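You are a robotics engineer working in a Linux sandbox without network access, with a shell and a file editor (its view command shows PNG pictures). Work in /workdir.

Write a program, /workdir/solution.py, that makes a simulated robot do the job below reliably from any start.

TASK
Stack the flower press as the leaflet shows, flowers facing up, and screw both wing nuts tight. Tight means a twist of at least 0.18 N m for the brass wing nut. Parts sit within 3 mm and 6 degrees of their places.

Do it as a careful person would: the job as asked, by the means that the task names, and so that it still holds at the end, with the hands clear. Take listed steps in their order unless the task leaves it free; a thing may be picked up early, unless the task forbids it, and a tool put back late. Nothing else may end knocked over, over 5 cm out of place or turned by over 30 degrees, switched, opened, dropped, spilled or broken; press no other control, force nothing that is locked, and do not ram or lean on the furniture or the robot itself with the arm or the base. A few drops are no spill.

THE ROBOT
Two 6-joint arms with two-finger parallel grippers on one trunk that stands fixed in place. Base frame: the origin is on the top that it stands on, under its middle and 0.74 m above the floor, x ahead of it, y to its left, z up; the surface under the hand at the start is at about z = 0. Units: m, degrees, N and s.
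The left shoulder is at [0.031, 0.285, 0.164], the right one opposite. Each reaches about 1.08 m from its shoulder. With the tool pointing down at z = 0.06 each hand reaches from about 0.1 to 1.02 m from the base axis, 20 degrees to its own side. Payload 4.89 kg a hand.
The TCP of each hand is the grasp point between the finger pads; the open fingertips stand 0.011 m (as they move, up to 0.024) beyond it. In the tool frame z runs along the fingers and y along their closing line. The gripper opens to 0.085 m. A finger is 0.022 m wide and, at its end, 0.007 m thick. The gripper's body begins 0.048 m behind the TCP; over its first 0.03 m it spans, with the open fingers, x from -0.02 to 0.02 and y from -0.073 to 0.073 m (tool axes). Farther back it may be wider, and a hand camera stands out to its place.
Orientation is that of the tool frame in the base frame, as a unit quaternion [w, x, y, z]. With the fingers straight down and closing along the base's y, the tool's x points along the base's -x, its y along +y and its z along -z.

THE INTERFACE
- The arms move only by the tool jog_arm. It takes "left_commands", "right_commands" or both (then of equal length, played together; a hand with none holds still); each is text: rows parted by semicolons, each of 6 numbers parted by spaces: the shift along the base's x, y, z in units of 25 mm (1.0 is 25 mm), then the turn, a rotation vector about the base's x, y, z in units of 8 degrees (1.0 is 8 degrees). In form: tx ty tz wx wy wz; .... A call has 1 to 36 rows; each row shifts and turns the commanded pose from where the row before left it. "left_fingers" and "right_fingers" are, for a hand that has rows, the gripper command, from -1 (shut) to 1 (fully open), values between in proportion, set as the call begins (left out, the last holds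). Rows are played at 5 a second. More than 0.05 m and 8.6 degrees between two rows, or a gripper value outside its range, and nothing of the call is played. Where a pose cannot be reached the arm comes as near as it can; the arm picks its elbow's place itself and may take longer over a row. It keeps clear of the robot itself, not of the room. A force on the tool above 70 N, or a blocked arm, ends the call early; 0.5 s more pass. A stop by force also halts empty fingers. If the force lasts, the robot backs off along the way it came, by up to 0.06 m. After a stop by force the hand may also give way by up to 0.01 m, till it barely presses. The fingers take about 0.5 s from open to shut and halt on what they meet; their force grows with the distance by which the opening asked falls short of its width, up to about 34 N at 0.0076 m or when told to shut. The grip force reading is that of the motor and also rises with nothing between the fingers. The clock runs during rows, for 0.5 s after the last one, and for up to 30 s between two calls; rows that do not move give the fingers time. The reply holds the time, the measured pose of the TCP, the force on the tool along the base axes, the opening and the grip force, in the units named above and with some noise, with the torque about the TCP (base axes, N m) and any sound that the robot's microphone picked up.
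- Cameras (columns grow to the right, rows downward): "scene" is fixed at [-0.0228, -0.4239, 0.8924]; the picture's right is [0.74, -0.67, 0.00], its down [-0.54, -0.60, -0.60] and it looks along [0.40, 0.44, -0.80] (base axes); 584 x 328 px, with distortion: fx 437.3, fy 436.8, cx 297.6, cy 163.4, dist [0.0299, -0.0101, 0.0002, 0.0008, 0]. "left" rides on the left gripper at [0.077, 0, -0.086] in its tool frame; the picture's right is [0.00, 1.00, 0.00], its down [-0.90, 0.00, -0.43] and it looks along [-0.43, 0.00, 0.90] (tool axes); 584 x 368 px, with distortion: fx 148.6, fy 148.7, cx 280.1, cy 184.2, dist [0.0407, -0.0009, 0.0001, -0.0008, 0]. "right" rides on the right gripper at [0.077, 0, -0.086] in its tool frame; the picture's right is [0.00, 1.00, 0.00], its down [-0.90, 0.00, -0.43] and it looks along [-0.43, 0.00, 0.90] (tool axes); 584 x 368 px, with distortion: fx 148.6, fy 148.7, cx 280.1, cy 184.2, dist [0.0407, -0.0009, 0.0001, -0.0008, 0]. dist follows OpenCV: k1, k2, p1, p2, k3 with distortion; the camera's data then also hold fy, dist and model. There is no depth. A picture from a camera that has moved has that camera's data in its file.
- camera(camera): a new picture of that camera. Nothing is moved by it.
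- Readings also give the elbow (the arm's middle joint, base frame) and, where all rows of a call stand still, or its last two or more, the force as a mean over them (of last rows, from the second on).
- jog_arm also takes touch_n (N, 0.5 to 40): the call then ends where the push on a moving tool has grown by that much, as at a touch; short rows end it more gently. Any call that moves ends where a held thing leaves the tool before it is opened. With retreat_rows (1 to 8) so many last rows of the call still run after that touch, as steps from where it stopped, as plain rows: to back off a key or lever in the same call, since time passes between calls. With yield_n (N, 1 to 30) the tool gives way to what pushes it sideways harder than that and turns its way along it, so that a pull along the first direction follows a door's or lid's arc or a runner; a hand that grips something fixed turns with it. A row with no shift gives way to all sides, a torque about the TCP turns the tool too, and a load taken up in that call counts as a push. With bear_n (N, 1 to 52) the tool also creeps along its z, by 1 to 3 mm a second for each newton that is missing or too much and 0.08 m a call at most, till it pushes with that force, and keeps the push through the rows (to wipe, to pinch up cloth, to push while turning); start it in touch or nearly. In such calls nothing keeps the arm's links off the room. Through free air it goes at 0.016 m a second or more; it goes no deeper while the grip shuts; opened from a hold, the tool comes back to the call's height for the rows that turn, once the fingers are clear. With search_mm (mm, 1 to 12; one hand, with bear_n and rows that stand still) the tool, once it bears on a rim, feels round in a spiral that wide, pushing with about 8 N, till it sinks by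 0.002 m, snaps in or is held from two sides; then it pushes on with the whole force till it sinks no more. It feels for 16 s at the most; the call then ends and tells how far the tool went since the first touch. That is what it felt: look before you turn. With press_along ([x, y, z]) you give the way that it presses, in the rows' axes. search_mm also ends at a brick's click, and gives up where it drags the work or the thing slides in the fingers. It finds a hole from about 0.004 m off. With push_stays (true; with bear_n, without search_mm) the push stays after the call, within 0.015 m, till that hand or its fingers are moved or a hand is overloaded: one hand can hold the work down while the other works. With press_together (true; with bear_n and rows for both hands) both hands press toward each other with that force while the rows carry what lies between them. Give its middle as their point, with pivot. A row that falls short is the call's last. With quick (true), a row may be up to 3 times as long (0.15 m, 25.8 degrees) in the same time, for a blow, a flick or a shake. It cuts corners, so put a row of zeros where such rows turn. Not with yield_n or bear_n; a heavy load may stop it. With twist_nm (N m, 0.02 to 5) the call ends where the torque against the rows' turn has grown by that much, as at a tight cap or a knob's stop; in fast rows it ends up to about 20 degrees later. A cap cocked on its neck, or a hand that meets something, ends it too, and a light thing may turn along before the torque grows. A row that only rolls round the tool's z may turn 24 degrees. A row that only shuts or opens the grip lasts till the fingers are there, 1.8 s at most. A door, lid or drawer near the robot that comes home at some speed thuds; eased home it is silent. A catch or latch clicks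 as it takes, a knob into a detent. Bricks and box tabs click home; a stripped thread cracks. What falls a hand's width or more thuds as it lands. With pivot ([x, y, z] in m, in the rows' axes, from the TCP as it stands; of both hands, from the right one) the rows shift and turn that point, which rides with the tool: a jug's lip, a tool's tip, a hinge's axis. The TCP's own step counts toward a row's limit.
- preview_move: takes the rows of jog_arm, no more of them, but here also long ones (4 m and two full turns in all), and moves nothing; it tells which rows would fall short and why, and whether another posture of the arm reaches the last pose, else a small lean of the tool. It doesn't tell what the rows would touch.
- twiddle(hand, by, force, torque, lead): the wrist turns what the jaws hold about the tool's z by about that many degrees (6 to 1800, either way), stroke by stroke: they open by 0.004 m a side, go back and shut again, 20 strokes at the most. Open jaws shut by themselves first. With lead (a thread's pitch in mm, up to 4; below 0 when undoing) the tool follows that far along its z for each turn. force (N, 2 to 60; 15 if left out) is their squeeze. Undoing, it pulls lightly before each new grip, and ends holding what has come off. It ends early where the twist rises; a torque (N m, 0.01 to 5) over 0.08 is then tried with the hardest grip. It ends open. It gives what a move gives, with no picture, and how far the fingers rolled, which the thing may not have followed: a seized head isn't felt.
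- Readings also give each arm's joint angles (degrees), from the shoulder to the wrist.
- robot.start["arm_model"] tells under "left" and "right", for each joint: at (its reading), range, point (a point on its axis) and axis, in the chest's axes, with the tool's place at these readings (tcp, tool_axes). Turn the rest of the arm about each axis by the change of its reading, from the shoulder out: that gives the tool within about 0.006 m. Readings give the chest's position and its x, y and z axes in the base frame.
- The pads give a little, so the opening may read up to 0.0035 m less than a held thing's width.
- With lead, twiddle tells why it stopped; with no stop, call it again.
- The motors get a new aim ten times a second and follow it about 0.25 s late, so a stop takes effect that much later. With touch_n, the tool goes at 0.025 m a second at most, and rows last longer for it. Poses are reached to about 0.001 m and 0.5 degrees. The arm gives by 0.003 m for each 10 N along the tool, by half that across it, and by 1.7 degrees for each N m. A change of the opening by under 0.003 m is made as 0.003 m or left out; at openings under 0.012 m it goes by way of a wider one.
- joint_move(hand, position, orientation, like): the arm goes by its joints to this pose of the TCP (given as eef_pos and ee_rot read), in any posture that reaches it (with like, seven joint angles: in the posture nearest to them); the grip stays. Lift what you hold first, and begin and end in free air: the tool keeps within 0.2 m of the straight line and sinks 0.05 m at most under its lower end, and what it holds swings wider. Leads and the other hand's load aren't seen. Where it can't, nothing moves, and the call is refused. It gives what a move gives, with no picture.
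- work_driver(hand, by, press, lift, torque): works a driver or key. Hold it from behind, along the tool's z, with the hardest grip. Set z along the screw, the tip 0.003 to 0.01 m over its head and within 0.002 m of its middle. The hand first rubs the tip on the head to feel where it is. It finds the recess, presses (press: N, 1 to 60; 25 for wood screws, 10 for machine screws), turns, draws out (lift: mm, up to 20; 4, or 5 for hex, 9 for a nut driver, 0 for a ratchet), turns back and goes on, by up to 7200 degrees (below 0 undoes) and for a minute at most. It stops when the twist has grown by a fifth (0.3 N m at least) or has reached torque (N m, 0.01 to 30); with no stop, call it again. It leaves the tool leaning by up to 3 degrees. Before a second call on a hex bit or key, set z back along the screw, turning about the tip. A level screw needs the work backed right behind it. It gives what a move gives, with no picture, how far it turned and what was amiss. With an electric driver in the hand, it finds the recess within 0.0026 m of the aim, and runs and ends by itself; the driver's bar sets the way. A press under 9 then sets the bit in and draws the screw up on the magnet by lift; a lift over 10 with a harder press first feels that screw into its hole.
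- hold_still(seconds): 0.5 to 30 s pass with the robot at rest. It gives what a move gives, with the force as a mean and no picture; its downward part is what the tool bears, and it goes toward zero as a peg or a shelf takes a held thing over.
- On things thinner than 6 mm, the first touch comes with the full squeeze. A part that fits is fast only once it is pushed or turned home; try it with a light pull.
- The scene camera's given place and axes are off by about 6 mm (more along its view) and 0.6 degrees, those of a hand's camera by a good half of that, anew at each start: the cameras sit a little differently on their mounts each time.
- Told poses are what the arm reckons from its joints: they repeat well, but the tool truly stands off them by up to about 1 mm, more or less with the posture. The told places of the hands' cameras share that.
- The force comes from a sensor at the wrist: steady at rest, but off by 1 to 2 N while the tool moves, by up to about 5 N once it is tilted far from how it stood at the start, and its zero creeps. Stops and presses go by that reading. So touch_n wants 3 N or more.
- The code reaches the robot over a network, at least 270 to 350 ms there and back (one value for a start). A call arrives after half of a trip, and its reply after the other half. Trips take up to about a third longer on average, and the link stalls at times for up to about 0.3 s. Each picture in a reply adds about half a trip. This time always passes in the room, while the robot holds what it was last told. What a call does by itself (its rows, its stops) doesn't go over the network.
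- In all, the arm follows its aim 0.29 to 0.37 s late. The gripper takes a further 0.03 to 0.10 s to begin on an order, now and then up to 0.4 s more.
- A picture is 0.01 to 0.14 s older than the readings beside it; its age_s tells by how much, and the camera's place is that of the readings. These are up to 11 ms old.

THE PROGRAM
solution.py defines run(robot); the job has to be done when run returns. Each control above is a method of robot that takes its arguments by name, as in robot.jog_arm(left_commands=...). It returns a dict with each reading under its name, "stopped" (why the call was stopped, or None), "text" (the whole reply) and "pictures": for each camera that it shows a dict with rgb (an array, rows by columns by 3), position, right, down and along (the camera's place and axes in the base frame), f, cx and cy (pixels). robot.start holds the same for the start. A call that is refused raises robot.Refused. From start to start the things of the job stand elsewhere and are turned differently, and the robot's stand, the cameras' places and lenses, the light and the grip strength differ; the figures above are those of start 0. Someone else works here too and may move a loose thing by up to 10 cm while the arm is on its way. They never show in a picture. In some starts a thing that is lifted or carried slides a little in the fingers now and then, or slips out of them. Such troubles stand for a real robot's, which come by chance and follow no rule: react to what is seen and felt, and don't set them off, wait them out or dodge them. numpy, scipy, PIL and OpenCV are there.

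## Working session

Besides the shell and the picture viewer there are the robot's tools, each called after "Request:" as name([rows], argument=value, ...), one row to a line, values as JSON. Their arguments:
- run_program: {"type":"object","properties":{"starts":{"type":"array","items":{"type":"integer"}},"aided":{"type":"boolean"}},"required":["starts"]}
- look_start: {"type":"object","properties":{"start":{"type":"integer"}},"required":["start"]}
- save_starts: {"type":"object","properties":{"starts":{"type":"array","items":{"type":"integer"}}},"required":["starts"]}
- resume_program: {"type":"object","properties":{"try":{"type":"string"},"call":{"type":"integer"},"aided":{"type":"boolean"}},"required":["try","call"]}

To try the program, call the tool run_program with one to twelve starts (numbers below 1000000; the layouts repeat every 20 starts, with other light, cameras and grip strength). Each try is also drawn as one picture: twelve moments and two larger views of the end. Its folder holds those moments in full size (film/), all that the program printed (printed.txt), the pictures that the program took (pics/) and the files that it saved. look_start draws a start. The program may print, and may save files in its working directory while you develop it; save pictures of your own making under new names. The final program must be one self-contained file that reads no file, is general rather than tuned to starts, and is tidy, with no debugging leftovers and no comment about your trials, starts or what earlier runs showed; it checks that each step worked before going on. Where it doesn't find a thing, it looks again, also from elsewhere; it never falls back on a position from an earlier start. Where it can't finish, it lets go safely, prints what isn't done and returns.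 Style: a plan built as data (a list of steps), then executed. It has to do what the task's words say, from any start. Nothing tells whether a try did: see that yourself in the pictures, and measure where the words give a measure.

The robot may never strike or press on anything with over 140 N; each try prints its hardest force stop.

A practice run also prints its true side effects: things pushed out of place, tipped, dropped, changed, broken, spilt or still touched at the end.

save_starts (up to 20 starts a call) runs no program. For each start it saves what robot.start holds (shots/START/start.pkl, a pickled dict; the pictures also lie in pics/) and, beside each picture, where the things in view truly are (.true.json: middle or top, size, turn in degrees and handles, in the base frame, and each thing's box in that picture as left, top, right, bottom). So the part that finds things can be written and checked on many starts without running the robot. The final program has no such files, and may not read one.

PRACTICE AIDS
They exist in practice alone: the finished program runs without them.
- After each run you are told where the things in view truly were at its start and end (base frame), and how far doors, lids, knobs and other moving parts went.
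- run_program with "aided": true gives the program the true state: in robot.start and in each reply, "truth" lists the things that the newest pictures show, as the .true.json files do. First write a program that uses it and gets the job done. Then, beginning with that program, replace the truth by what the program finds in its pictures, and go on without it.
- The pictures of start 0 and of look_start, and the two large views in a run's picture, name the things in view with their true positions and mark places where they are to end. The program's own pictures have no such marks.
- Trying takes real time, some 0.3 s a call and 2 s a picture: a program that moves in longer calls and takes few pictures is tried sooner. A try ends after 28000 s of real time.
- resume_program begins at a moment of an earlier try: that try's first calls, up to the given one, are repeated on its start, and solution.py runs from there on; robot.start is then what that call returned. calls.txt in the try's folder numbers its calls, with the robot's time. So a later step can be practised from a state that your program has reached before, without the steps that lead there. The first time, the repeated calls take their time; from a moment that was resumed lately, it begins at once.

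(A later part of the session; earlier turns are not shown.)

View /workdir/v/a.png

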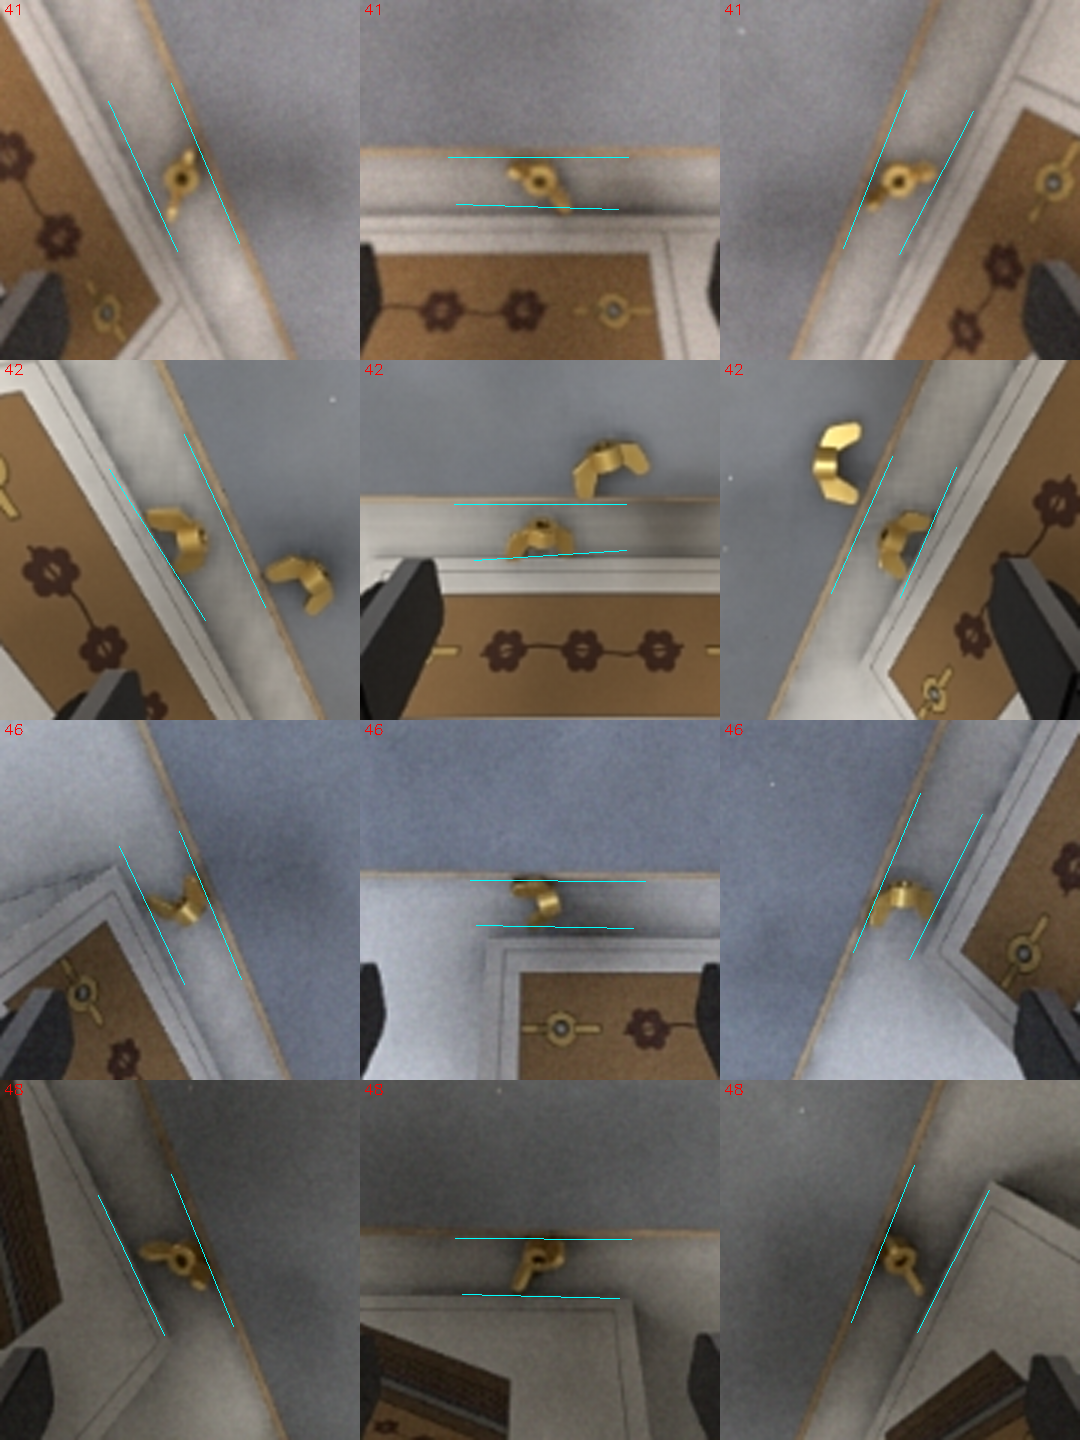

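```bash
cd /workdir && wc -l dev/*.py && cat dev/p1_geom.py dev/p2_vision.py
```

```text
    72 dev/debug.py
    16 dev/e1.py
    34 dev/e2.py
    25 dev/e3.py
     1 dev/full.py
    49 dev/lib0.py
    16 dev/mont.py
    37 dev/off.py
   117 dev/p1_geom.py
   313 dev/p2_vision.py
   138 dev/p2b_nut.py
   147 dev/p3_hand.py
   141 dev/p3b_bench.py
   515 dev/p4_task.py
    51 dev/p5_run.py
    10 dev/sub.py
    35 dev/t_cal.py
    50 dev/t_col.py
    19 dev/t_find.py
    15 dev/t_first.py
    15 dev/t_nut.py
    31 dev/t_plan.py
    80 dev/t_shape.py
    78 dev/t_shape2.py
    11 dev/x1.py
    14 dev/x2.py
    35 dev/x3.py
    24 dev/x4.py
    20 dev/x5.py
    22 dev/x6.py
    17 dev/x7.py
    46 dev/x8.py
  2194 total
"""Stack the flower press as its leaflet shows and screw both wing nuts tight."""
import itertools
import math
from dataclasses import dataclass, field
from typing import Callable

import cv2
import numpy as np
from scipy.optimize import least_squares
from scipy.spatial.transform import Rotation

MM = 0.001
X, Y, Z = np.eye(3)

# The kit.
PLATE_LENGTH, PLATE_WIDTH = 180 * MM, 52 * MM
HOLE_OFFSET, HOLE_RADIUS = 72 * MM, 3.7 * MM
BOSS_RADIUS, BOSS_HEIGHT, WING_THICKNESS = 7.5 * MM, 8.7 * MM, 3.5 * MM
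WING_OUTLINE = np.array([[5.5, 0.9], [14.85, 5], [17.3, 16.45], [15.55, 18.6], [11, 18.5],
                         [5.5, 9.3]]) * MM
THREAD_PITCH = 1 * MM
BOARD_SIZE, BOARD_TOP, BASE_SETBACK = (300 * MM, 680 * MM), 11 * MM, 55 * MM
RISER_SIZE, RISER_TOP, RISER_OFFSET = (12 * MM, 42 * MM), 21 * MM, 45 * MM
BOLT_TOP = 79 * MM
LEAFLET_SLOPE = math.tan(math.radians(25))
WORK_AREA = (0.10, -0.45), (0.62, 0.52)

# The hand, in its tool frame.
DOWN = np.diag([-1.0, 1.0, -1.0])
FULL_OPENING = 85 * MM
FINGER_HALF_WIDTH = 11 * MM
CAMERA_PLACE = np.array([77, 0, -86]) * MM
CAMERA_AXES = np.array([[0, -0.9028, -0.43], [1, 0, 0], [0, -0.43, 0.9028]])


def turn(axis, degrees):
    """The rotation matrix for a turn about an axis."""
    return Rotation.from_rotvec(unit(axis) * math.radians(degrees)).as_matrix()


def from_rotvec(vector):
    return Rotation.from_rotvec(vector).as_matrix()


def to_rotvec(matrix):
    """The rotation vector of a matrix, in degrees."""
    return Rotation.from_matrix(matrix).as_rotvec(degrees=True)


def unit(vector):
    vector = np.asarray(vector, float)
    return vector / np.maximum(np.linalg.norm(vector, axis=-1, keepdims=True), 1e-12)


def angle_between(one, other):
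    return math.degrees(math.acos(np.clip(unit(one) @ unit(other), -1, 1)))


def heading(vector):
    return math.degrees(math.atan2(vector[1], vector[0]))


def wrap(degrees, period=360.0):
    return (degrees + period / 2) % period - period / 2


def tip_reach(opening):
    """How far the fingertips stand beyond the TCP; they swing forward as they shut."""
    swing = 37 * MM - (FULL_OPENING - opening) / 2
    return math.sqrt((57.5 * MM) ** 2 - swing ** 2) - 33 * MM


@dataclass
class Pose:
    """A place and an orientation, whose columns are the frame's axes."""
    p: np.ndarray
    R: np.ndarray = field(default_factory=lambda: np.eye(3))

    def __matmul__(self, other):
        return Pose(self.p + self.R @ other.p, self.R @ other.R)

    def inverse(self):
        return Pose(-self.R.T @ self.p, self.R.T)

    def to_world(self, points):
        return np.asarray(points) @ self.R.T + self.p

    def to_local(self, points):
        return (np.asarray(points) - self.p) @ self.R

    def nudged(self, step):
        """Shifted by step[:3] and turned about its own origin by step[3:] (radians)."""
        return Pose(self.p + step[:3], from_rotvec(step[3:]) @ self.R)

    def shifted(self, shift):
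        return Pose(self.p + shift, self.R)

    def advanced(self, distance):
        """Shifted along its own z."""
        return self.shifted(distance * self.R[:, 2])

    def at_height(self, z):
        return Pose(np.array([self.p[0], self.p[1], z]), self.R)

    @property
    def yaw(self):
        return heading(self.R[:, 0])

    @property
    def tilt(self):
        return angle_between(self.R[:, 2], Z)


def flat_pose(x, y, z, yaw=0.0):
    return Pose(np.array([x, y, z], float), turn(Z, yaw))


class View:
    """A picture of a hand's camera, tied to the tool pose at which it was taken."""

    def __init__(self, picture, tcp, opening, mount):
        self.rgb = picture["rgb"].astype(np.float32)
        self.size = np.array(self.rgb.shape[1::-1])
        self.focal = np.array([picture["f"], picture.get("fy", picture["f"])])
        self.centre = np.array([picture["cx"], picture["cy"]])
        self.dist = np.array(picture.get("dist", np.zeros(5)), float)
        axes = np.column_stack([picture["right"], picture["down"], picture["along"]])
        self.tool = Pose(np.array(tcp), Rotation.from_matrix(axes @ CAMERA_AXES.T).as_matrix())
        self.opening = opening
        self.mount = mount

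    def camera(self, mount=None):
        mount = self.mount if mount is None else mount
        return self.tool @ Pose(CAMERA_PLACE, CAMERA_AXES).nudged(mount)

    def project(self, points, mount=None):
        local = self.camera(mount).to_local(points)
        depth = np.maximum(local[..., 2], 1e-3)
        x, y = np.clip(local[..., 0] / depth, -3, 3), np.clip(local[..., 1] / depth, -3, 3)
        k1, k2, p1, p2, k3 = self.dist
        r2 = x * x + y * y
        radial = 1 + r2 * (k1 + r2 * (k2 + r2 * k3))
        u = x * radial + 2 * p1 * x * y + p2 * (r2 + 2 * x * x)
        v = y * radial + 2 * p2 * x * y + p1 * (r2 + 2 * y * y)
        return np.stack([u, v], -1) * self.focal + self.centre

    def sample(self, pixels, image=None):
        """Interpolated values at an array of rows by columns by 2 pixel places."""
        image = self.rgb if image is None else image
        return cv2.remap(image, pixels.astype(np.float32), None, cv2.INTER_CUBIC,
                         borderMode=cv2.BORDER_REPLICATE)

    def balanced(self):
        """The picture without its colour cast: most of what it shows is grey or white."""
        colours = self.rgb[: self.size[1] * 2 // 3 : 2, ::2].reshape(-1, 3)
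        colours = tint(colours[(colours.min(axis=1) > 45) & (colours.max(axis=1) < 250)])[:, :2]
        cast = np.zeros(2)
        for spread in (0.25, 0.15, 0.08, 0.08):
            near = np.linalg.norm(colours - cast, axis=1) < spread
            cast = np.median(colours[near], axis=0) if near.any() else cast
        gains = np.exp([-cast[0], 0, cast[1]])
        return np.minimum(self.rgb * gains / gains.min(), 255).astype(np.float32)

    def sees(self, points, border=4):
        """Which points lie inside the picture and are not hidden by the hand itself."""
        pixels = self.project(points)
        seen = np.all((pixels > border) & (pixels < self.size - 1 - border), axis=-1)
        seen &= self.camera().to_local(points)[..., 2] > 0.01
        eye = CAMERA_PLACE + self.mount[:3]
        rays = self.tool.to_local(points) - eye
        tip, inner = tip_reach(self.opening) + 3 * MM, self.opening / 2 - 3 * MM
        for x, front in ((20 * MM, -15 * MM), (12 * MM, tip), (0, tip), (-12 * MM, tip)):
            share = (x - eye[0]) / np.minimum(rays[..., 0], -1e-9)
            side = np.abs(eye[1] + share * rays[..., 1])
            ahead = eye[2] + share * rays[..., 2]
            outer = inner + 18 * MM + np.clip(tip - 20 * MM - ahead, 0, 40 * MM)
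            fingers = (ahead < front) & (side > inner) & (side < outer)
            body = (ahead < -32 * MM) & (side < outer)
            seen &= ~((share < 1) & (fingers | body))
        return seen


def plate_outline():
    """Points on the edges of a plate's upper face, with the directions that lead off it."""
    points, outward = [], []
    for sign in (-1, 1):
        for x in np.linspace(-0.47, 0.47, 28) * PLATE_LENGTH:
            points.append([x, sign * PLATE_WIDTH / 2, 0])
            outward.append(sign * Y)
        for y in np.linspace(-0.42, 0.42, 12) * PLATE_WIDTH:
            points.append([sign * PLATE_LENGTH / 2, y, 0])
            outward.append(sign * X)
        for angle in range(0, 360, 30):
            radial = turn(Z, angle) @ X
            points.append(sign * HOLE_OFFSET * X + HOLE_RADIUS * radial)
            outward.append(-radial)
    return np.array(points), np.array(outward)


OUTLINE, OUTWARD = plate_outline()
ON_HOLE = np.abs(OUTLINE[:, 1]) < HOLE_RADIUS * 1.01
ON_HOLE &= np.abs(OUTLINE[:, 0]) < HOLE_OFFSET + HOLE_RADIUS * 1.01
EDGE_BIAS = 0.2  # pixels by which blur may make a bright face look larger or smaller


@dataclass
class Edges:
    """Where a view shows points of a plate's outline, measured across the edge."""
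    view: View
    index: np.ndarray
    pixels: np.ndarray
    normals: np.ndarray
    expected: int

    def misfit(self, pose, mount=None):
        drawn = self.view.project(pose.to_world(OUTLINE[self.index]), mount)
        return np.sum((drawn - self.pixels) * self.normals, axis=1)


def find_edges(view, pose, thickness, reach, use=True):
    """Looks up to reach metres either way for the first colour step off the plate's face."""
    points, outward = pose.to_world(OUTLINE), OUTWARD @ pose.R.T
    pixels = view.project(points)
    along = unit(view.project(points + MM * np.cross(pose.R[:, 2], outward)) - pixels)
    across = view.project(points + MM * outward) - pixels
    normals = unit(across - along * np.sum(across * along, axis=1, keepdims=True))
    scale = np.sum(across * normals, axis=1) / MM
    flank = np.sum((view.project(points - thickness * pose.R[:, 2]) - pixels) * normals, axis=1)
    usable = use & view.sees(points) & view.sees(points + 2 * MM * outward) & (scale > 200)
    if reach < 2 * MM:
        usable &= np.where(ON_HOLE, scale * HOLE_RADIUS > 2.2, (flank < 0.3) | (flank > 3.5))
    else:
        usable &= ~ON_HOLE
    steps = np.arange(-16, 16.01, 0.25)
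    line = pixels[:, None] + steps[:, None] * normals[:, None]
    spread = np.where(ON_HOLE, 0.3, 1.0)[:, None, None] * along[:, None]
    profile = sum(view.sample(line + k * spread) for k in (-1, 0, 1)) / 3
    profile = cv2.GaussianBlur(profile, (15, 1), 2.0)
    slope = np.linalg.norm(np.gradient(profile, steps, axis=1), axis=2)
    window = np.abs(steps) <= np.clip(reach * scale, 1.5, 14)[:, None]
    peak = np.zeros_like(window)
    peak[:, 1:-1] = (slope[:, 1:-1] >= slope[:, :-2]) & (slope[:, 1:-1] > slope[:, 2:])
    strongest = np.max(slope * window, axis=1, keepdims=True)
    peak &= window & (slope > np.maximum(6.0, 0.45 * strongest))
    index = np.flatnonzero(usable & peak.any(axis=1))
    at = np.argmax(peak[index], axis=1)
    before, top, after = (slope[index, at + k] for k in (-1, 0, 1))
    offset = steps[at] + 0.125 * (before - after) / (before - 2 * top + after)
    found = pixels[index] + offset[:, None] * normals[index]
    return Edges(view, index, found, normals[index], int(usable.sum()))


def fit_plate(views, pose, thickness, slack, reaches=(12 * MM, 4 * MM, 1.5 * MM, MM), use=True):
    """Fits a plate's upper face to the views. Slack is the expected error of each of the
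    pose's six numbers. Returns the pose and the share of its outline that the views confirm."""
    state, slack = np.zeros(7), np.array([*slack, EDGE_BIAS])
    for reach in reaches:
        edges = [find_edges(view, pose.nudged((state * slack)[:6]), thickness, reach, use)
                 for view in views]

        def misfit(share):
            step = share * slack
            moved = pose.nudged(step[:6])
            return np.concatenate([e.misfit(moved) + step[6] for e in edges] + [0.3 * share])

        blur = 1.0 if reach > 2 * MM else 0.3
        fit = least_squares(misfit, state, loss="cauchy", f_scale=blur)
        state = fit.x
    confirmed = np.sum(np.abs(fit.fun[:-7]) < 0.6)
    return pose.nudged((state * slack)[:6]), confirmed / max(sum(e.expected for e in edges), 30)


def calibrate(views, plates, mount):
    """Finds how the camera really sits on the hand, from level plates (pose, thickness) seen in
    many views. Changes mount in place and returns the plates' poses and the median misfit."""
    poses = [pose for pose, _ in plates]
    units = np.array([MM, MM, MM, 0.01, 0.01, 0.01])
    for reach in (8 * MM, 4 * MM, 1.5 * MM, MM):
        edges = [(k, find_edges(view, pose, plates[k][1], reach))
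                 for k, pose in enumerate(poses) for view in views]
        edges = [(k, e) for k, e in edges if len(e.index) > 8]

        def moved(state):
            return [pose.nudged(units * [x, y, 0, 0, 0, yaw])
                    for pose, (x, y, yaw) in zip(poses, state[7:].reshape(-1, 3))]

        def misfit(state):
            now, trial = moved(state), mount + state[:6] * units
            return np.concatenate([e.misfit(now[k], trial) + state[6] for k, e in edges]
                                  + [0.01 * state])

        fit = least_squares(misfit, np.zeros(7 + 3 * len(poses)), loss="cauchy",
                            f_scale=1.0 if reach > 2 * MM else 0.3)
        mount += fit.x[:6] * units
        poses = moved(fit.x)
    return poses, float(np.median(np.abs(fit.fun)))


def tint(rgb):
    """A colour's log ratios red over green and green over blue, and its log brightness."""
    logs = np.log(np.maximum(rgb, 0) + 3)
    return np.stack([logs[..., 0] - logs[..., 1], logs[..., 1] - logs[..., 2], logs.mean(-1)], -1)


def tint_distance(rgb, colour):
    """How far colours are from a tint, of which a bright picture may clip some channels."""
    shades = np.exp([colour[0], 0, -colour[1]])
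    weakest = np.argmin(shades)
    exposure = np.minimum(rgb[..., weakest] / shades[weakest], 300 / shades.max())
    expected = np.minimum(exposure[..., None] * shades + 3 * (shades - 1), 255)
    return np.linalg.norm((tint(rgb) - tint(expected))[..., :2], axis=-1)


class Map:
    """The work area as seen from above, pieced together from views. It shows the level z, or,
    given a bench, the surface that far above the bench."""

    CELL = 2 * MM

    def __init__(self, views, z, bench=None):
        xs, ys = (np.arange(a, b, self.CELL) for a, b in zip(*WORK_AREA))
        self.points = np.stack([*np.meshgrid(xs, ys, indexing="ij"),
                                np.full((len(xs), len(ys)), z)], -1)
        if bench:
            self.points[..., 2] += bench.height(self.points)
        self.rgb = np.zeros(self.points.shape, np.float32)
        steepest = np.zeros(self.points.shape[:2])
        for view in views:
            rays = unit(view.camera().p - self.points)
            steep = rays[..., 2] * view.sees(self.points)
            for distance in np.arange(10, 110, 14) * MM if bench else ():
                steep *= bench.clearance(self.points + distance * rays) > 0
            better = steep > steepest
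            self.rgb[better] = view.sample(view.project(self.points), view.balanced())[better]
            steepest = np.maximum(steep, steepest)
        self.seen = steepest > 0.4

    def brass_spots(self):
        """The middles of brass blobs of about a wing nut's size."""
        brass = cv2.blur(brassiness(self.rgb) * self.seen, (3, 3))
        _, labels, stats, _ = cv2.connectedComponentsWithStats(np.uint8(brass > 0.06))
        areas = stats[:, 4] * (self.CELL / MM) ** 2
        return [np.median(self.points[labels == label], axis=0)
                for label, area in enumerate(areas) if 100 < area < 1800]

    def likeness(self, colour):
        """How much each cell looks like a plate of this tint; a neutral one has to be bright."""
        distance = tint_distance(self.rgb, colour)
        if np.linalg.norm(colour) < 0.1:
            return 2 * tint(self.rgb)[..., 2] - 10 * np.maximum(distance - 0.06, 0)
        return np.exp(-0.5 * (distance / (0.05 + 0.12 * np.linalg.norm(colour))) ** 2)

    def plates(self, colour, count):
        """The poses of the best plate-shaped patches of a tint, best first."""
        likeness = self.likeness(colour).astype(np.float32)
        likeness[~self.seen] = np.median(likeness[self.seen])
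        rows, columns = likeness.shape
        side = int(math.hypot(rows, columns))
        length, width = (int(size / self.CELL) for size in (PLATE_LENGTH, PLATE_WIDTH))
        best, yaws = np.zeros_like(likeness), np.zeros_like(likeness)
        for yaw in range(0, 180, 5):
            warp = cv2.getRotationMatrix2D((columns / 2, rows / 2), 90 - yaw, 1)
            warp[:, 2] += (side - columns) / 2, (side - rows) / 2
            turned = cv2.warpAffine(likeness, warp, (side, side), borderMode=cv2.BORDER_REPLICATE)
            inside = cv2.blur(turned, (length - 5, width - 5))
            flanks, ends = cv2.blur(turned, (length - 5, 3)), cv2.blur(turned, (3, width - 5))
            around = [np.roll(flanks, k * (width // 2 + 4), 0) for k in (-1, 1)]
            around += [np.roll(ends, k * (length // 2 + 7), 1) for k in (-1, 1)]
            score = inside - (np.max(around, 0) + np.mean(around, 0)) / 2
            score = cv2.warpAffine(score, warp, (columns, rows), flags=cv2.WARP_INVERSE_MAP)
            yaws[score > best] = yaw
            best = np.maximum(best, score)
        best *= self.seen
        found = []
        while len(found) < count and best.max() > 0.2:
            cell = np.unravel_index(np.argmax(best), best.shape)
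            found.append(flat_pose(*self.points[cell], yaws[cell]))
            away = np.abs(found[-1].to_local(self.points))
            best[(away[..., 0] < 0.8 * PLATE_LENGTH) & (away[..., 1] < 0.8 * PLATE_WIDTH)] = 0
        return found


def face_of(view, pose):
    """The colour of a plate's face, and whether its middle strip carries a print."""
    spots = [[[x, y, 0] for x in np.linspace(-40, 40, 41)] for y in (-21, -9, -5, 0, 5, 9, 21)]
    points = pose.to_world(np.array(spots) * MM)
    colours, seen = view.sample(view.project(points), view.balanced()), view.sees(points)
    if seen[1:-1].sum() < 50:
        return None, False
    strip = tint(colours[1:-1][seen[1:-1]])
    off = np.abs(strip - np.median(strip, axis=0)) / [0.1, 0.15, 0.25]
    log("      print", np.mean(off.max(axis=1) > 1))
    return np.median(colours[seen], axis=0), np.mean(off.max(axis=1) > 1) > 0.1


def bolt_tip(view, guess):
    """The middle of a steel bolt's tip that is seen from straight above, against the wood."""
    steps = np.linspace(-7, 7, 57) * MM
    offsets = np.stack([*np.meshgrid(steps, steps), np.zeros((57, 57))], -1)
    radius = np.linalg.norm(offsets, axis=-1)
    for _ in range(4):
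        rgb = view.sample(view.project(guess + offsets), view.balanced())
        warmth = rgb[..., 0] - rgb[..., 2]
        wood = np.median(warmth[(radius > 6 * MM) & (radius < 7 * MM)])
        steel = np.clip((0.8 - warmth / max(wood, 10)) / 0.6, 0, 1) * (radius < 6 * MM)
        if not 12 < steel.sum() * (steps[1] - steps[0]) ** 2 / MM ** 2 < 60:
            return None
        guess = guess + np.tensordot(steel, offsets, 2) / steel.sum()
    return guess


def find_leaflet(views, edge):
    """The foot line of the leaflet behind the board's edge: where the views agree on its print."""
    across, up = np.meshgrid(np.linspace(-0.12, 0.12, 80), np.linspace(0.02, 0.16, 50))
    face = np.stack([up * LEAFLET_SLOPE, across, up], -1)
    greys = [view.rgb.mean(axis=-1) for view in views]
    seen = [view.sees(edge.to_world(face + 25 * MM * X)) for view in views]

    def agreement(foot):
        prints = [view.sample(view.project(foot.to_world(face)), grey)
                  for view, grey in zip(views, greys)]
        prints = [image - cv2.GaussianBlur(image, (0, 0), 4) for image in prints]
        pairs = [(prints[i][seen[i] & seen[k]], prints[k][seen[i] & seen[k]])
                 for i, k in itertools.combinations(range(len(views)), 2)]
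        return unit(np.concatenate([a for a, _ in pairs])) @ unit(np.concatenate([b for _, b in pairs]))

    foot = max((edge @ flat_pose(gap * MM, 0, 0, yaw) for gap in range(0, 80, 2)
                for yaw in range(-5, 6)), key=agreement)
    log("leaflet", edge.to_local(foot.p), foot.yaw, agreement(foot))
    return foot if agreement(foot) > 0.4 else edge
```

```bash
cd /workdir && cat dev/p2b_nut.py dev/p3_hand.py
```

```text
def nut_bodies():
    """The wing nut as three convex bodies: x runs along its wings, z up from its seat."""
    boss = [[*(BOSS_RADIUS * turn(Z, angle)[:2, 0]), z]
            for angle in range(0, 360, 20) for z in (0, BOSS_HEIGHT)]
    wings = [[[side * x, y * WING_THICKNESS / 2, z] for x, z in WING_OUTLINE for y in (-1, 1)]
             for side in (-1, 1)]
    return [np.array(body) for body in (boss, *wings)]


NUT_BODIES = nut_bodies()
NUT_POINTS = np.vstack(NUT_BODIES)
NUT_MIDDLE = 8.5 * MM * Z


def brassiness(rgb):
    """About 0.2 on brass and 0 on wood and on anything grey."""
    red, green, blue = np.moveaxis(rgb, -1, 0)
    return (2 * green - red - blue) / (rgb.mean(axis=-1) + 15)


class Patch:
    """What a view shows of the surroundings of a point, in cells of a millimetre."""

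    HALF = 32

    def __init__(self, view, centre):
        self.eye = view.camera().p
        self.depth = np.linalg.norm(centre - self.eye)
        along = unit(centre - self.eye)
        right = unit(np.cross(view.camera().R[:, 1], along))
        self.axes = np.column_stack([right, np.cross(along, right), along])
        steps = np.arange(-self.HALF, self.HALF + 1.0)
        self.cells = np.stack(np.meshgrid(steps, steps), -1)
        self.points = centre + MM * self.cells @ self.axes[:, :2].T
        self.seen = view.sees(self.points)
        brass = brassiness(view.sample(view.project(self.points), view.balanced())) * self.seen
        full = max(np.sort(brass, axis=None)[-150], 0.12)
        self.brass = np.clip((brass / full - 0.25) / 0.6, 0, 1)

    def project(self, points):
        local = (points - self.eye) @ self.axes
        return local[..., :2] / local[..., 2:] * self.depth / MM

    def blob_ray(self):
        """The direction to the middle of the nearest sizeable brass blob, or None."""
        mask = cv2.morphologyEx(np.uint8(self.brass > 0.5), cv2.MORPH_CLOSE, np.ones((3, 3)))
        _, _, stats, middles = cv2.connectedComponentsWithStats(mask)
        blobs = [middle - self.HALF for middle, area in zip(middles[1:], stats[1:, 4]) if area > 90]
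        if not blobs:
            return None
        nearest = min(blobs, key=np.linalg.norm)
        return unit(self.axes @ [*(nearest * MM), self.depth])

    def hulls(self, pose):
        return [cv2.convexHull(np.float32(self.project(pose.to_world(body))))[:, 0]
                for body in NUT_BODIES]

    def overlap(self, pose):
        """How much the nut's silhouette and the brass near it have in common, from 0 to 1."""
        drawn = np.zeros(self.brass.shape, np.uint8)
        for hull in self.hulls(pose):
            cv2.fillConvexPoly(drawn, np.int32(np.round(hull + self.HALF)), 1)
        drawn *= self.seen
        near = cv2.dilate(drawn, np.ones((11, 11)))
        common = np.sum(drawn * self.brass)
        return common / max(drawn.sum() + np.sum(near * self.brass) - common, 100)

    def misfit(self, pose, swell, blur):
        """The blurred silhouette, swollen by so many cells, less the brass that is seen."""
        distance = np.full(self.brass.shape, np.inf)
        for hull in self.hulls(pose):
            hull = hull.astype(float)
            sides = unit(np.roll(hull, -1, axis=0) - hull)
            normals = np.column_stack([sides[:, 1], -sides[:, 0]])
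            outside = self.cells @ normals.T - np.sum(normals * hull, axis=1)
            distance = np.minimum(distance, outside.max(axis=-1))
        return (0.5 - 0.5 * np.tanh((distance - swell) / blur) - self.brass)[self.seen]


def fit_nut(patches, pose, slack):
    """Fits the nut's silhouette to the patches. Slack is the expected error of each of the
    pose's six numbers. Returns the pose and its mean overlap with the brass that is seen."""
    slack = np.array([*slack, 0.3])
    middle = Pose(pose.to_world(NUT_MIDDLE), pose.R)

    def moved(state):
        return middle.nudged((state * slack)[:6]) @ Pose(-NUT_MIDDLE)

    def misfit(state, blur):
        parts = [patch.misfit(moved(state - 1), (state[6] - 1) * slack[6], blur) for patch in patches]
        return np.concatenate(parts + [0.5 * (state - 1)])

    state = np.ones(7)
    for blur in (2.5, 1.2):
        state = least_squares(misfit, state, args=(blur,), loss="soft_l1", f_scale=0.4,
                              diff_step=0.01, max_nfev=8).x
    pose = moved(state - 1)
    return pose, np.mean([patch.overlap(pose) for patch in patches])


def nut_orientations():
    """Orientations that cover every way a wing nut can lie, about 20 degrees apart."""
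    for tilt in np.linspace(0, 180, 9):
        count = max(1, round(18 * math.sin(math.radians(tilt))))
        for yaw in np.arange(count) * 360 / count:
            for spin in range(0, 180, 18):
                yield turn(Z, yaw) @ turn(X, tilt) @ turn(Z, spin)


NUT_ORIENTATIONS = list(nut_orientations())


def find_nut(views, guess):
    """The pose and the overlap of a nut near a point, from views in different directions."""
    for _ in range(2):
        patches = [Patch(view, guess) for view in views]
        rays = [(patch.eye, patch.blob_ray()) for patch in patches]
        rays = [(eye, np.eye(3) - np.outer(ray, ray)) for eye, ray in rays if ray is not None]
        if len(rays) < 2:
            return None, 0.0
        guess = np.linalg.solve(sum(across for _, across in rays) + 0.001 * np.eye(3),
                                sum(across @ eye for eye, across in rays) + 0.001 * guess)
    patches = [Patch(view, guess) for view in views]
    trials = [Pose(guess, orientation) @ Pose(-NUT_MIDDLE) for orientation in NUT_ORIENTATIONS]
    trials.sort(key=lambda pose: -sum(patch.overlap(pose) for patch in patches))
    starts = []
    for pose in trials[:40]:
        if len(starts) < 3 and all(nut_angle(pose, other) > 40 for other in starts):
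            starts.append(pose)
    slack = (4 * MM, 4 * MM, 4 * MM, 0.3, 0.3, 0.3)
    return max((fit_nut(patches, pose, slack) for pose in starts), key=lambda fit: fit[1])


def nut_angle(one, other):
    """The angle between two orientations of the nut, whose wings are alike."""
    return min(np.linalg.norm(to_rotvec(one.R.T @ other.R @ turn(Z, spin))) for spin in (0, 180))
class Trouble(Exception):
    """A step did not go as planned."""


def downward(x, y, z, yaw=0.0):
    """A tool pose with the fingers straight down; the camera looks in the direction of yaw."""
    return Pose(np.array([x, y, z], float), turn(Z, yaw) @ DOWN)


def lean_and_yaw(orientation):
    """Splits a tool orientation into a lean (rotation vector, radians) and a yaw before it."""
    back = -orientation[:, 2]
    lean = unit(np.cross(Z, back)) * math.acos(np.clip(back[2], -1, 1))
    return lean, heading(-from_rotvec(-lean) @ orientation[:, 0])


class Hand:
    """One arm with its gripper and its camera."""

    SHIFT_UNIT, TURN_UNIT, MOST_ROWS = 25 * MM, 8.0, 36
    WRIST_RANGE = 168.0

    def __init__(self, robot, side):
        self.robot, self.side = robot, side
        self.mount = np.zeros(6)
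        self.asked = FULL_OPENING
        self.foot = np.array(robot.start["arm_model"][side]["point"][0][:2])
        self.read(robot.start)

    def read(self, reply):
        w, x, y, z = reply[f"{self.side}_ee_rot"]
        self.pose = Pose(np.array(reply[f"{self.side}_eef_pos"]),
                         Rotation.from_quat([x, y, z, w]).as_matrix())
        self.force = np.array(reply[f"{self.side}_force"])
        self.torque = np.array(reply[f"{self.side}_torque"])
        self.opening = reply[f"{self.side}_grip_width"]
        self.wrist = reply[f"{self.side}_joint angles"][-1]
        self.stopped = reply["stopped"]

    def rows(self, steps):
        scale = [self.SHIFT_UNIT] * 3 + [self.TURN_UNIT] * 3
        return ";".join(" ".join(f"{v:.4f}" for v in step / scale) for step in np.array(steps))

    def jog(self, steps, opening=None, **options):
        """Plays steps (shift in m, turn in degrees). Returns whether all of them were played."""
        if opening is not None:
            self.asked = float(np.clip(opening, 0, FULL_OPENING))
            options[f"{self.side}_fingers"] = 2 * self.asked / FULL_OPENING - 1
        for first in range(0, len(steps), self.MOST_ROWS):
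            options[f"{self.side}_commands"] = self.rows(steps[first:first + self.MOST_ROWS])
            self.read(self.robot.jog_arm(**options))
            if self.stopped:
                return False
        return True

    def free_yaw(self, point):
        """The yaw at which the wrist stands in the middle of its range, at a point."""
        reach = point[:2] - self.foot
        offset = math.degrees(math.asin(min(0.127 / np.linalg.norm(reach), 1)))
        return heading(reach) + (offset if self.side == "left" else -offset)

    def can_roll_to(self, pose):
        return abs(wrap(lean_and_yaw(pose.R)[1] - self.free_yaw(pose.p))) < self.WRIST_RANGE

    def route(self, targets, stride):
        """Steps along straight lines through the targets, never rolling the wrist past its end."""
        steps, here = [], self.pose
        for target in targets:
            ends = []
            for pose in (here, target):
                lean, yaw = lean_and_yaw(pose.R)
                middle = self.free_yaw(pose.p)
                ends.append(np.array([*pose.p, *lean, middle + wrap(yaw - middle)]))
            change = ends[1] - ends[0]
            if target is not targets[-1] and np.abs(change).max() < 1e-6:
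                continue
            swing = math.degrees(np.linalg.norm(change[3:6])) + abs(change[6])
            count = max(1, math.ceil(np.linalg.norm(change[:3]) / stride), math.ceil(swing / 8.4))
            for k in range(1, count + 1):
                state = ends[0] + change * k / count
                pose = Pose(state[:3], from_rotvec(state[3:6]) @ turn(Z, state[6]) @ DOWN)
                steps.append([*(pose.p - here.p), *to_rotvec(pose.R @ here.R.T)])
                here = pose
            if count > 1 and target is not targets[-1]:
                steps.append(np.zeros(6))
        return steps

    def move(self, *targets, stride=35 * MM, **options):
        """Goes through the targets; raises if the hand is stopped or falls short."""
        for way in (targets, targets[-1:]):
            if not self.jog(self.route(way, stride), **options):
                raise Trouble(f"the hand was stopped: {self.stopped}")
            miss = np.linalg.norm(self.pose.p - targets[-1].p)
            if not 5 * MM < miss < 25 * MM:
                break
        if miss > 8 * MM:
            raise Trouble("the hand cannot reach its aim")

    def settle(self, target, within=0.25 * MM):
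        """Takes out what is left of the way to a pose in free air."""
        for _ in range(4):
            shift, twist = target.p - self.pose.p, to_rotvec(target.R @ self.pose.R.T)
            if np.linalg.norm(shift) < within and np.linalg.norm(twist) < 0.25:
                return
            self.jog(self.route([target], 10 * MM) + [np.zeros(6)])

    def shift(self, way, stride=20 * MM, **options):
        """Shifts the commanded pose. Returns whether the whole way was gone."""
        count = max(1, math.ceil(np.linalg.norm(way) / stride))
        return self.jog([[*(np.array(way) / count), 0, 0, 0]] * count, **options)

    def feel(self, way, force=4):
        """Creeps along a way until it touches something. Returns whether it did."""
        return not self.shift(way, stride=3 * MM, touch_n=force)

    def roll(self, degrees, sink=0.0, stride=8.0, **options):
        """Turns about the vertical while sinking. Returns whether the whole turn was made."""
        count = max(1, math.ceil(abs(degrees) / stride))
        return self.jog([np.array([0, 0, -sink, 0, 0, degrees]) / count] * count, **options)

    @property
    def yaw(self):
        """The yaw of a downward hand, counted on from the middle of the wrist's range."""
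        middle = self.free_yaw(self.pose.p)
        return middle + wrap(lean_and_yaw(self.pose.R)[1] - middle)

    def grip(self, opening):
        self.jog([np.zeros(6)], opening)

    @property
    def holds(self):
        return self.opening > self.asked + 1.5 * MM

    def rest(self):
        """Stands still for a moment, which gives steady force readings."""
        self.jog([np.zeros(6)] * 2)

    def look(self):
        picture = self.robot.camera(camera=self.side)["pictures"][self.side]
        return View(picture, self.pose.p, self.opening, self.mount)

    def over(self, point, height, yaw):
        """The downward pose that puts the camera straight above a point."""
        pose = downward(point[0], point[1], height, yaw)
        return pose.shifted(-(pose.R @ (CAMERA_PLACE + self.mount[:3])) * [1, 1, 0])
```

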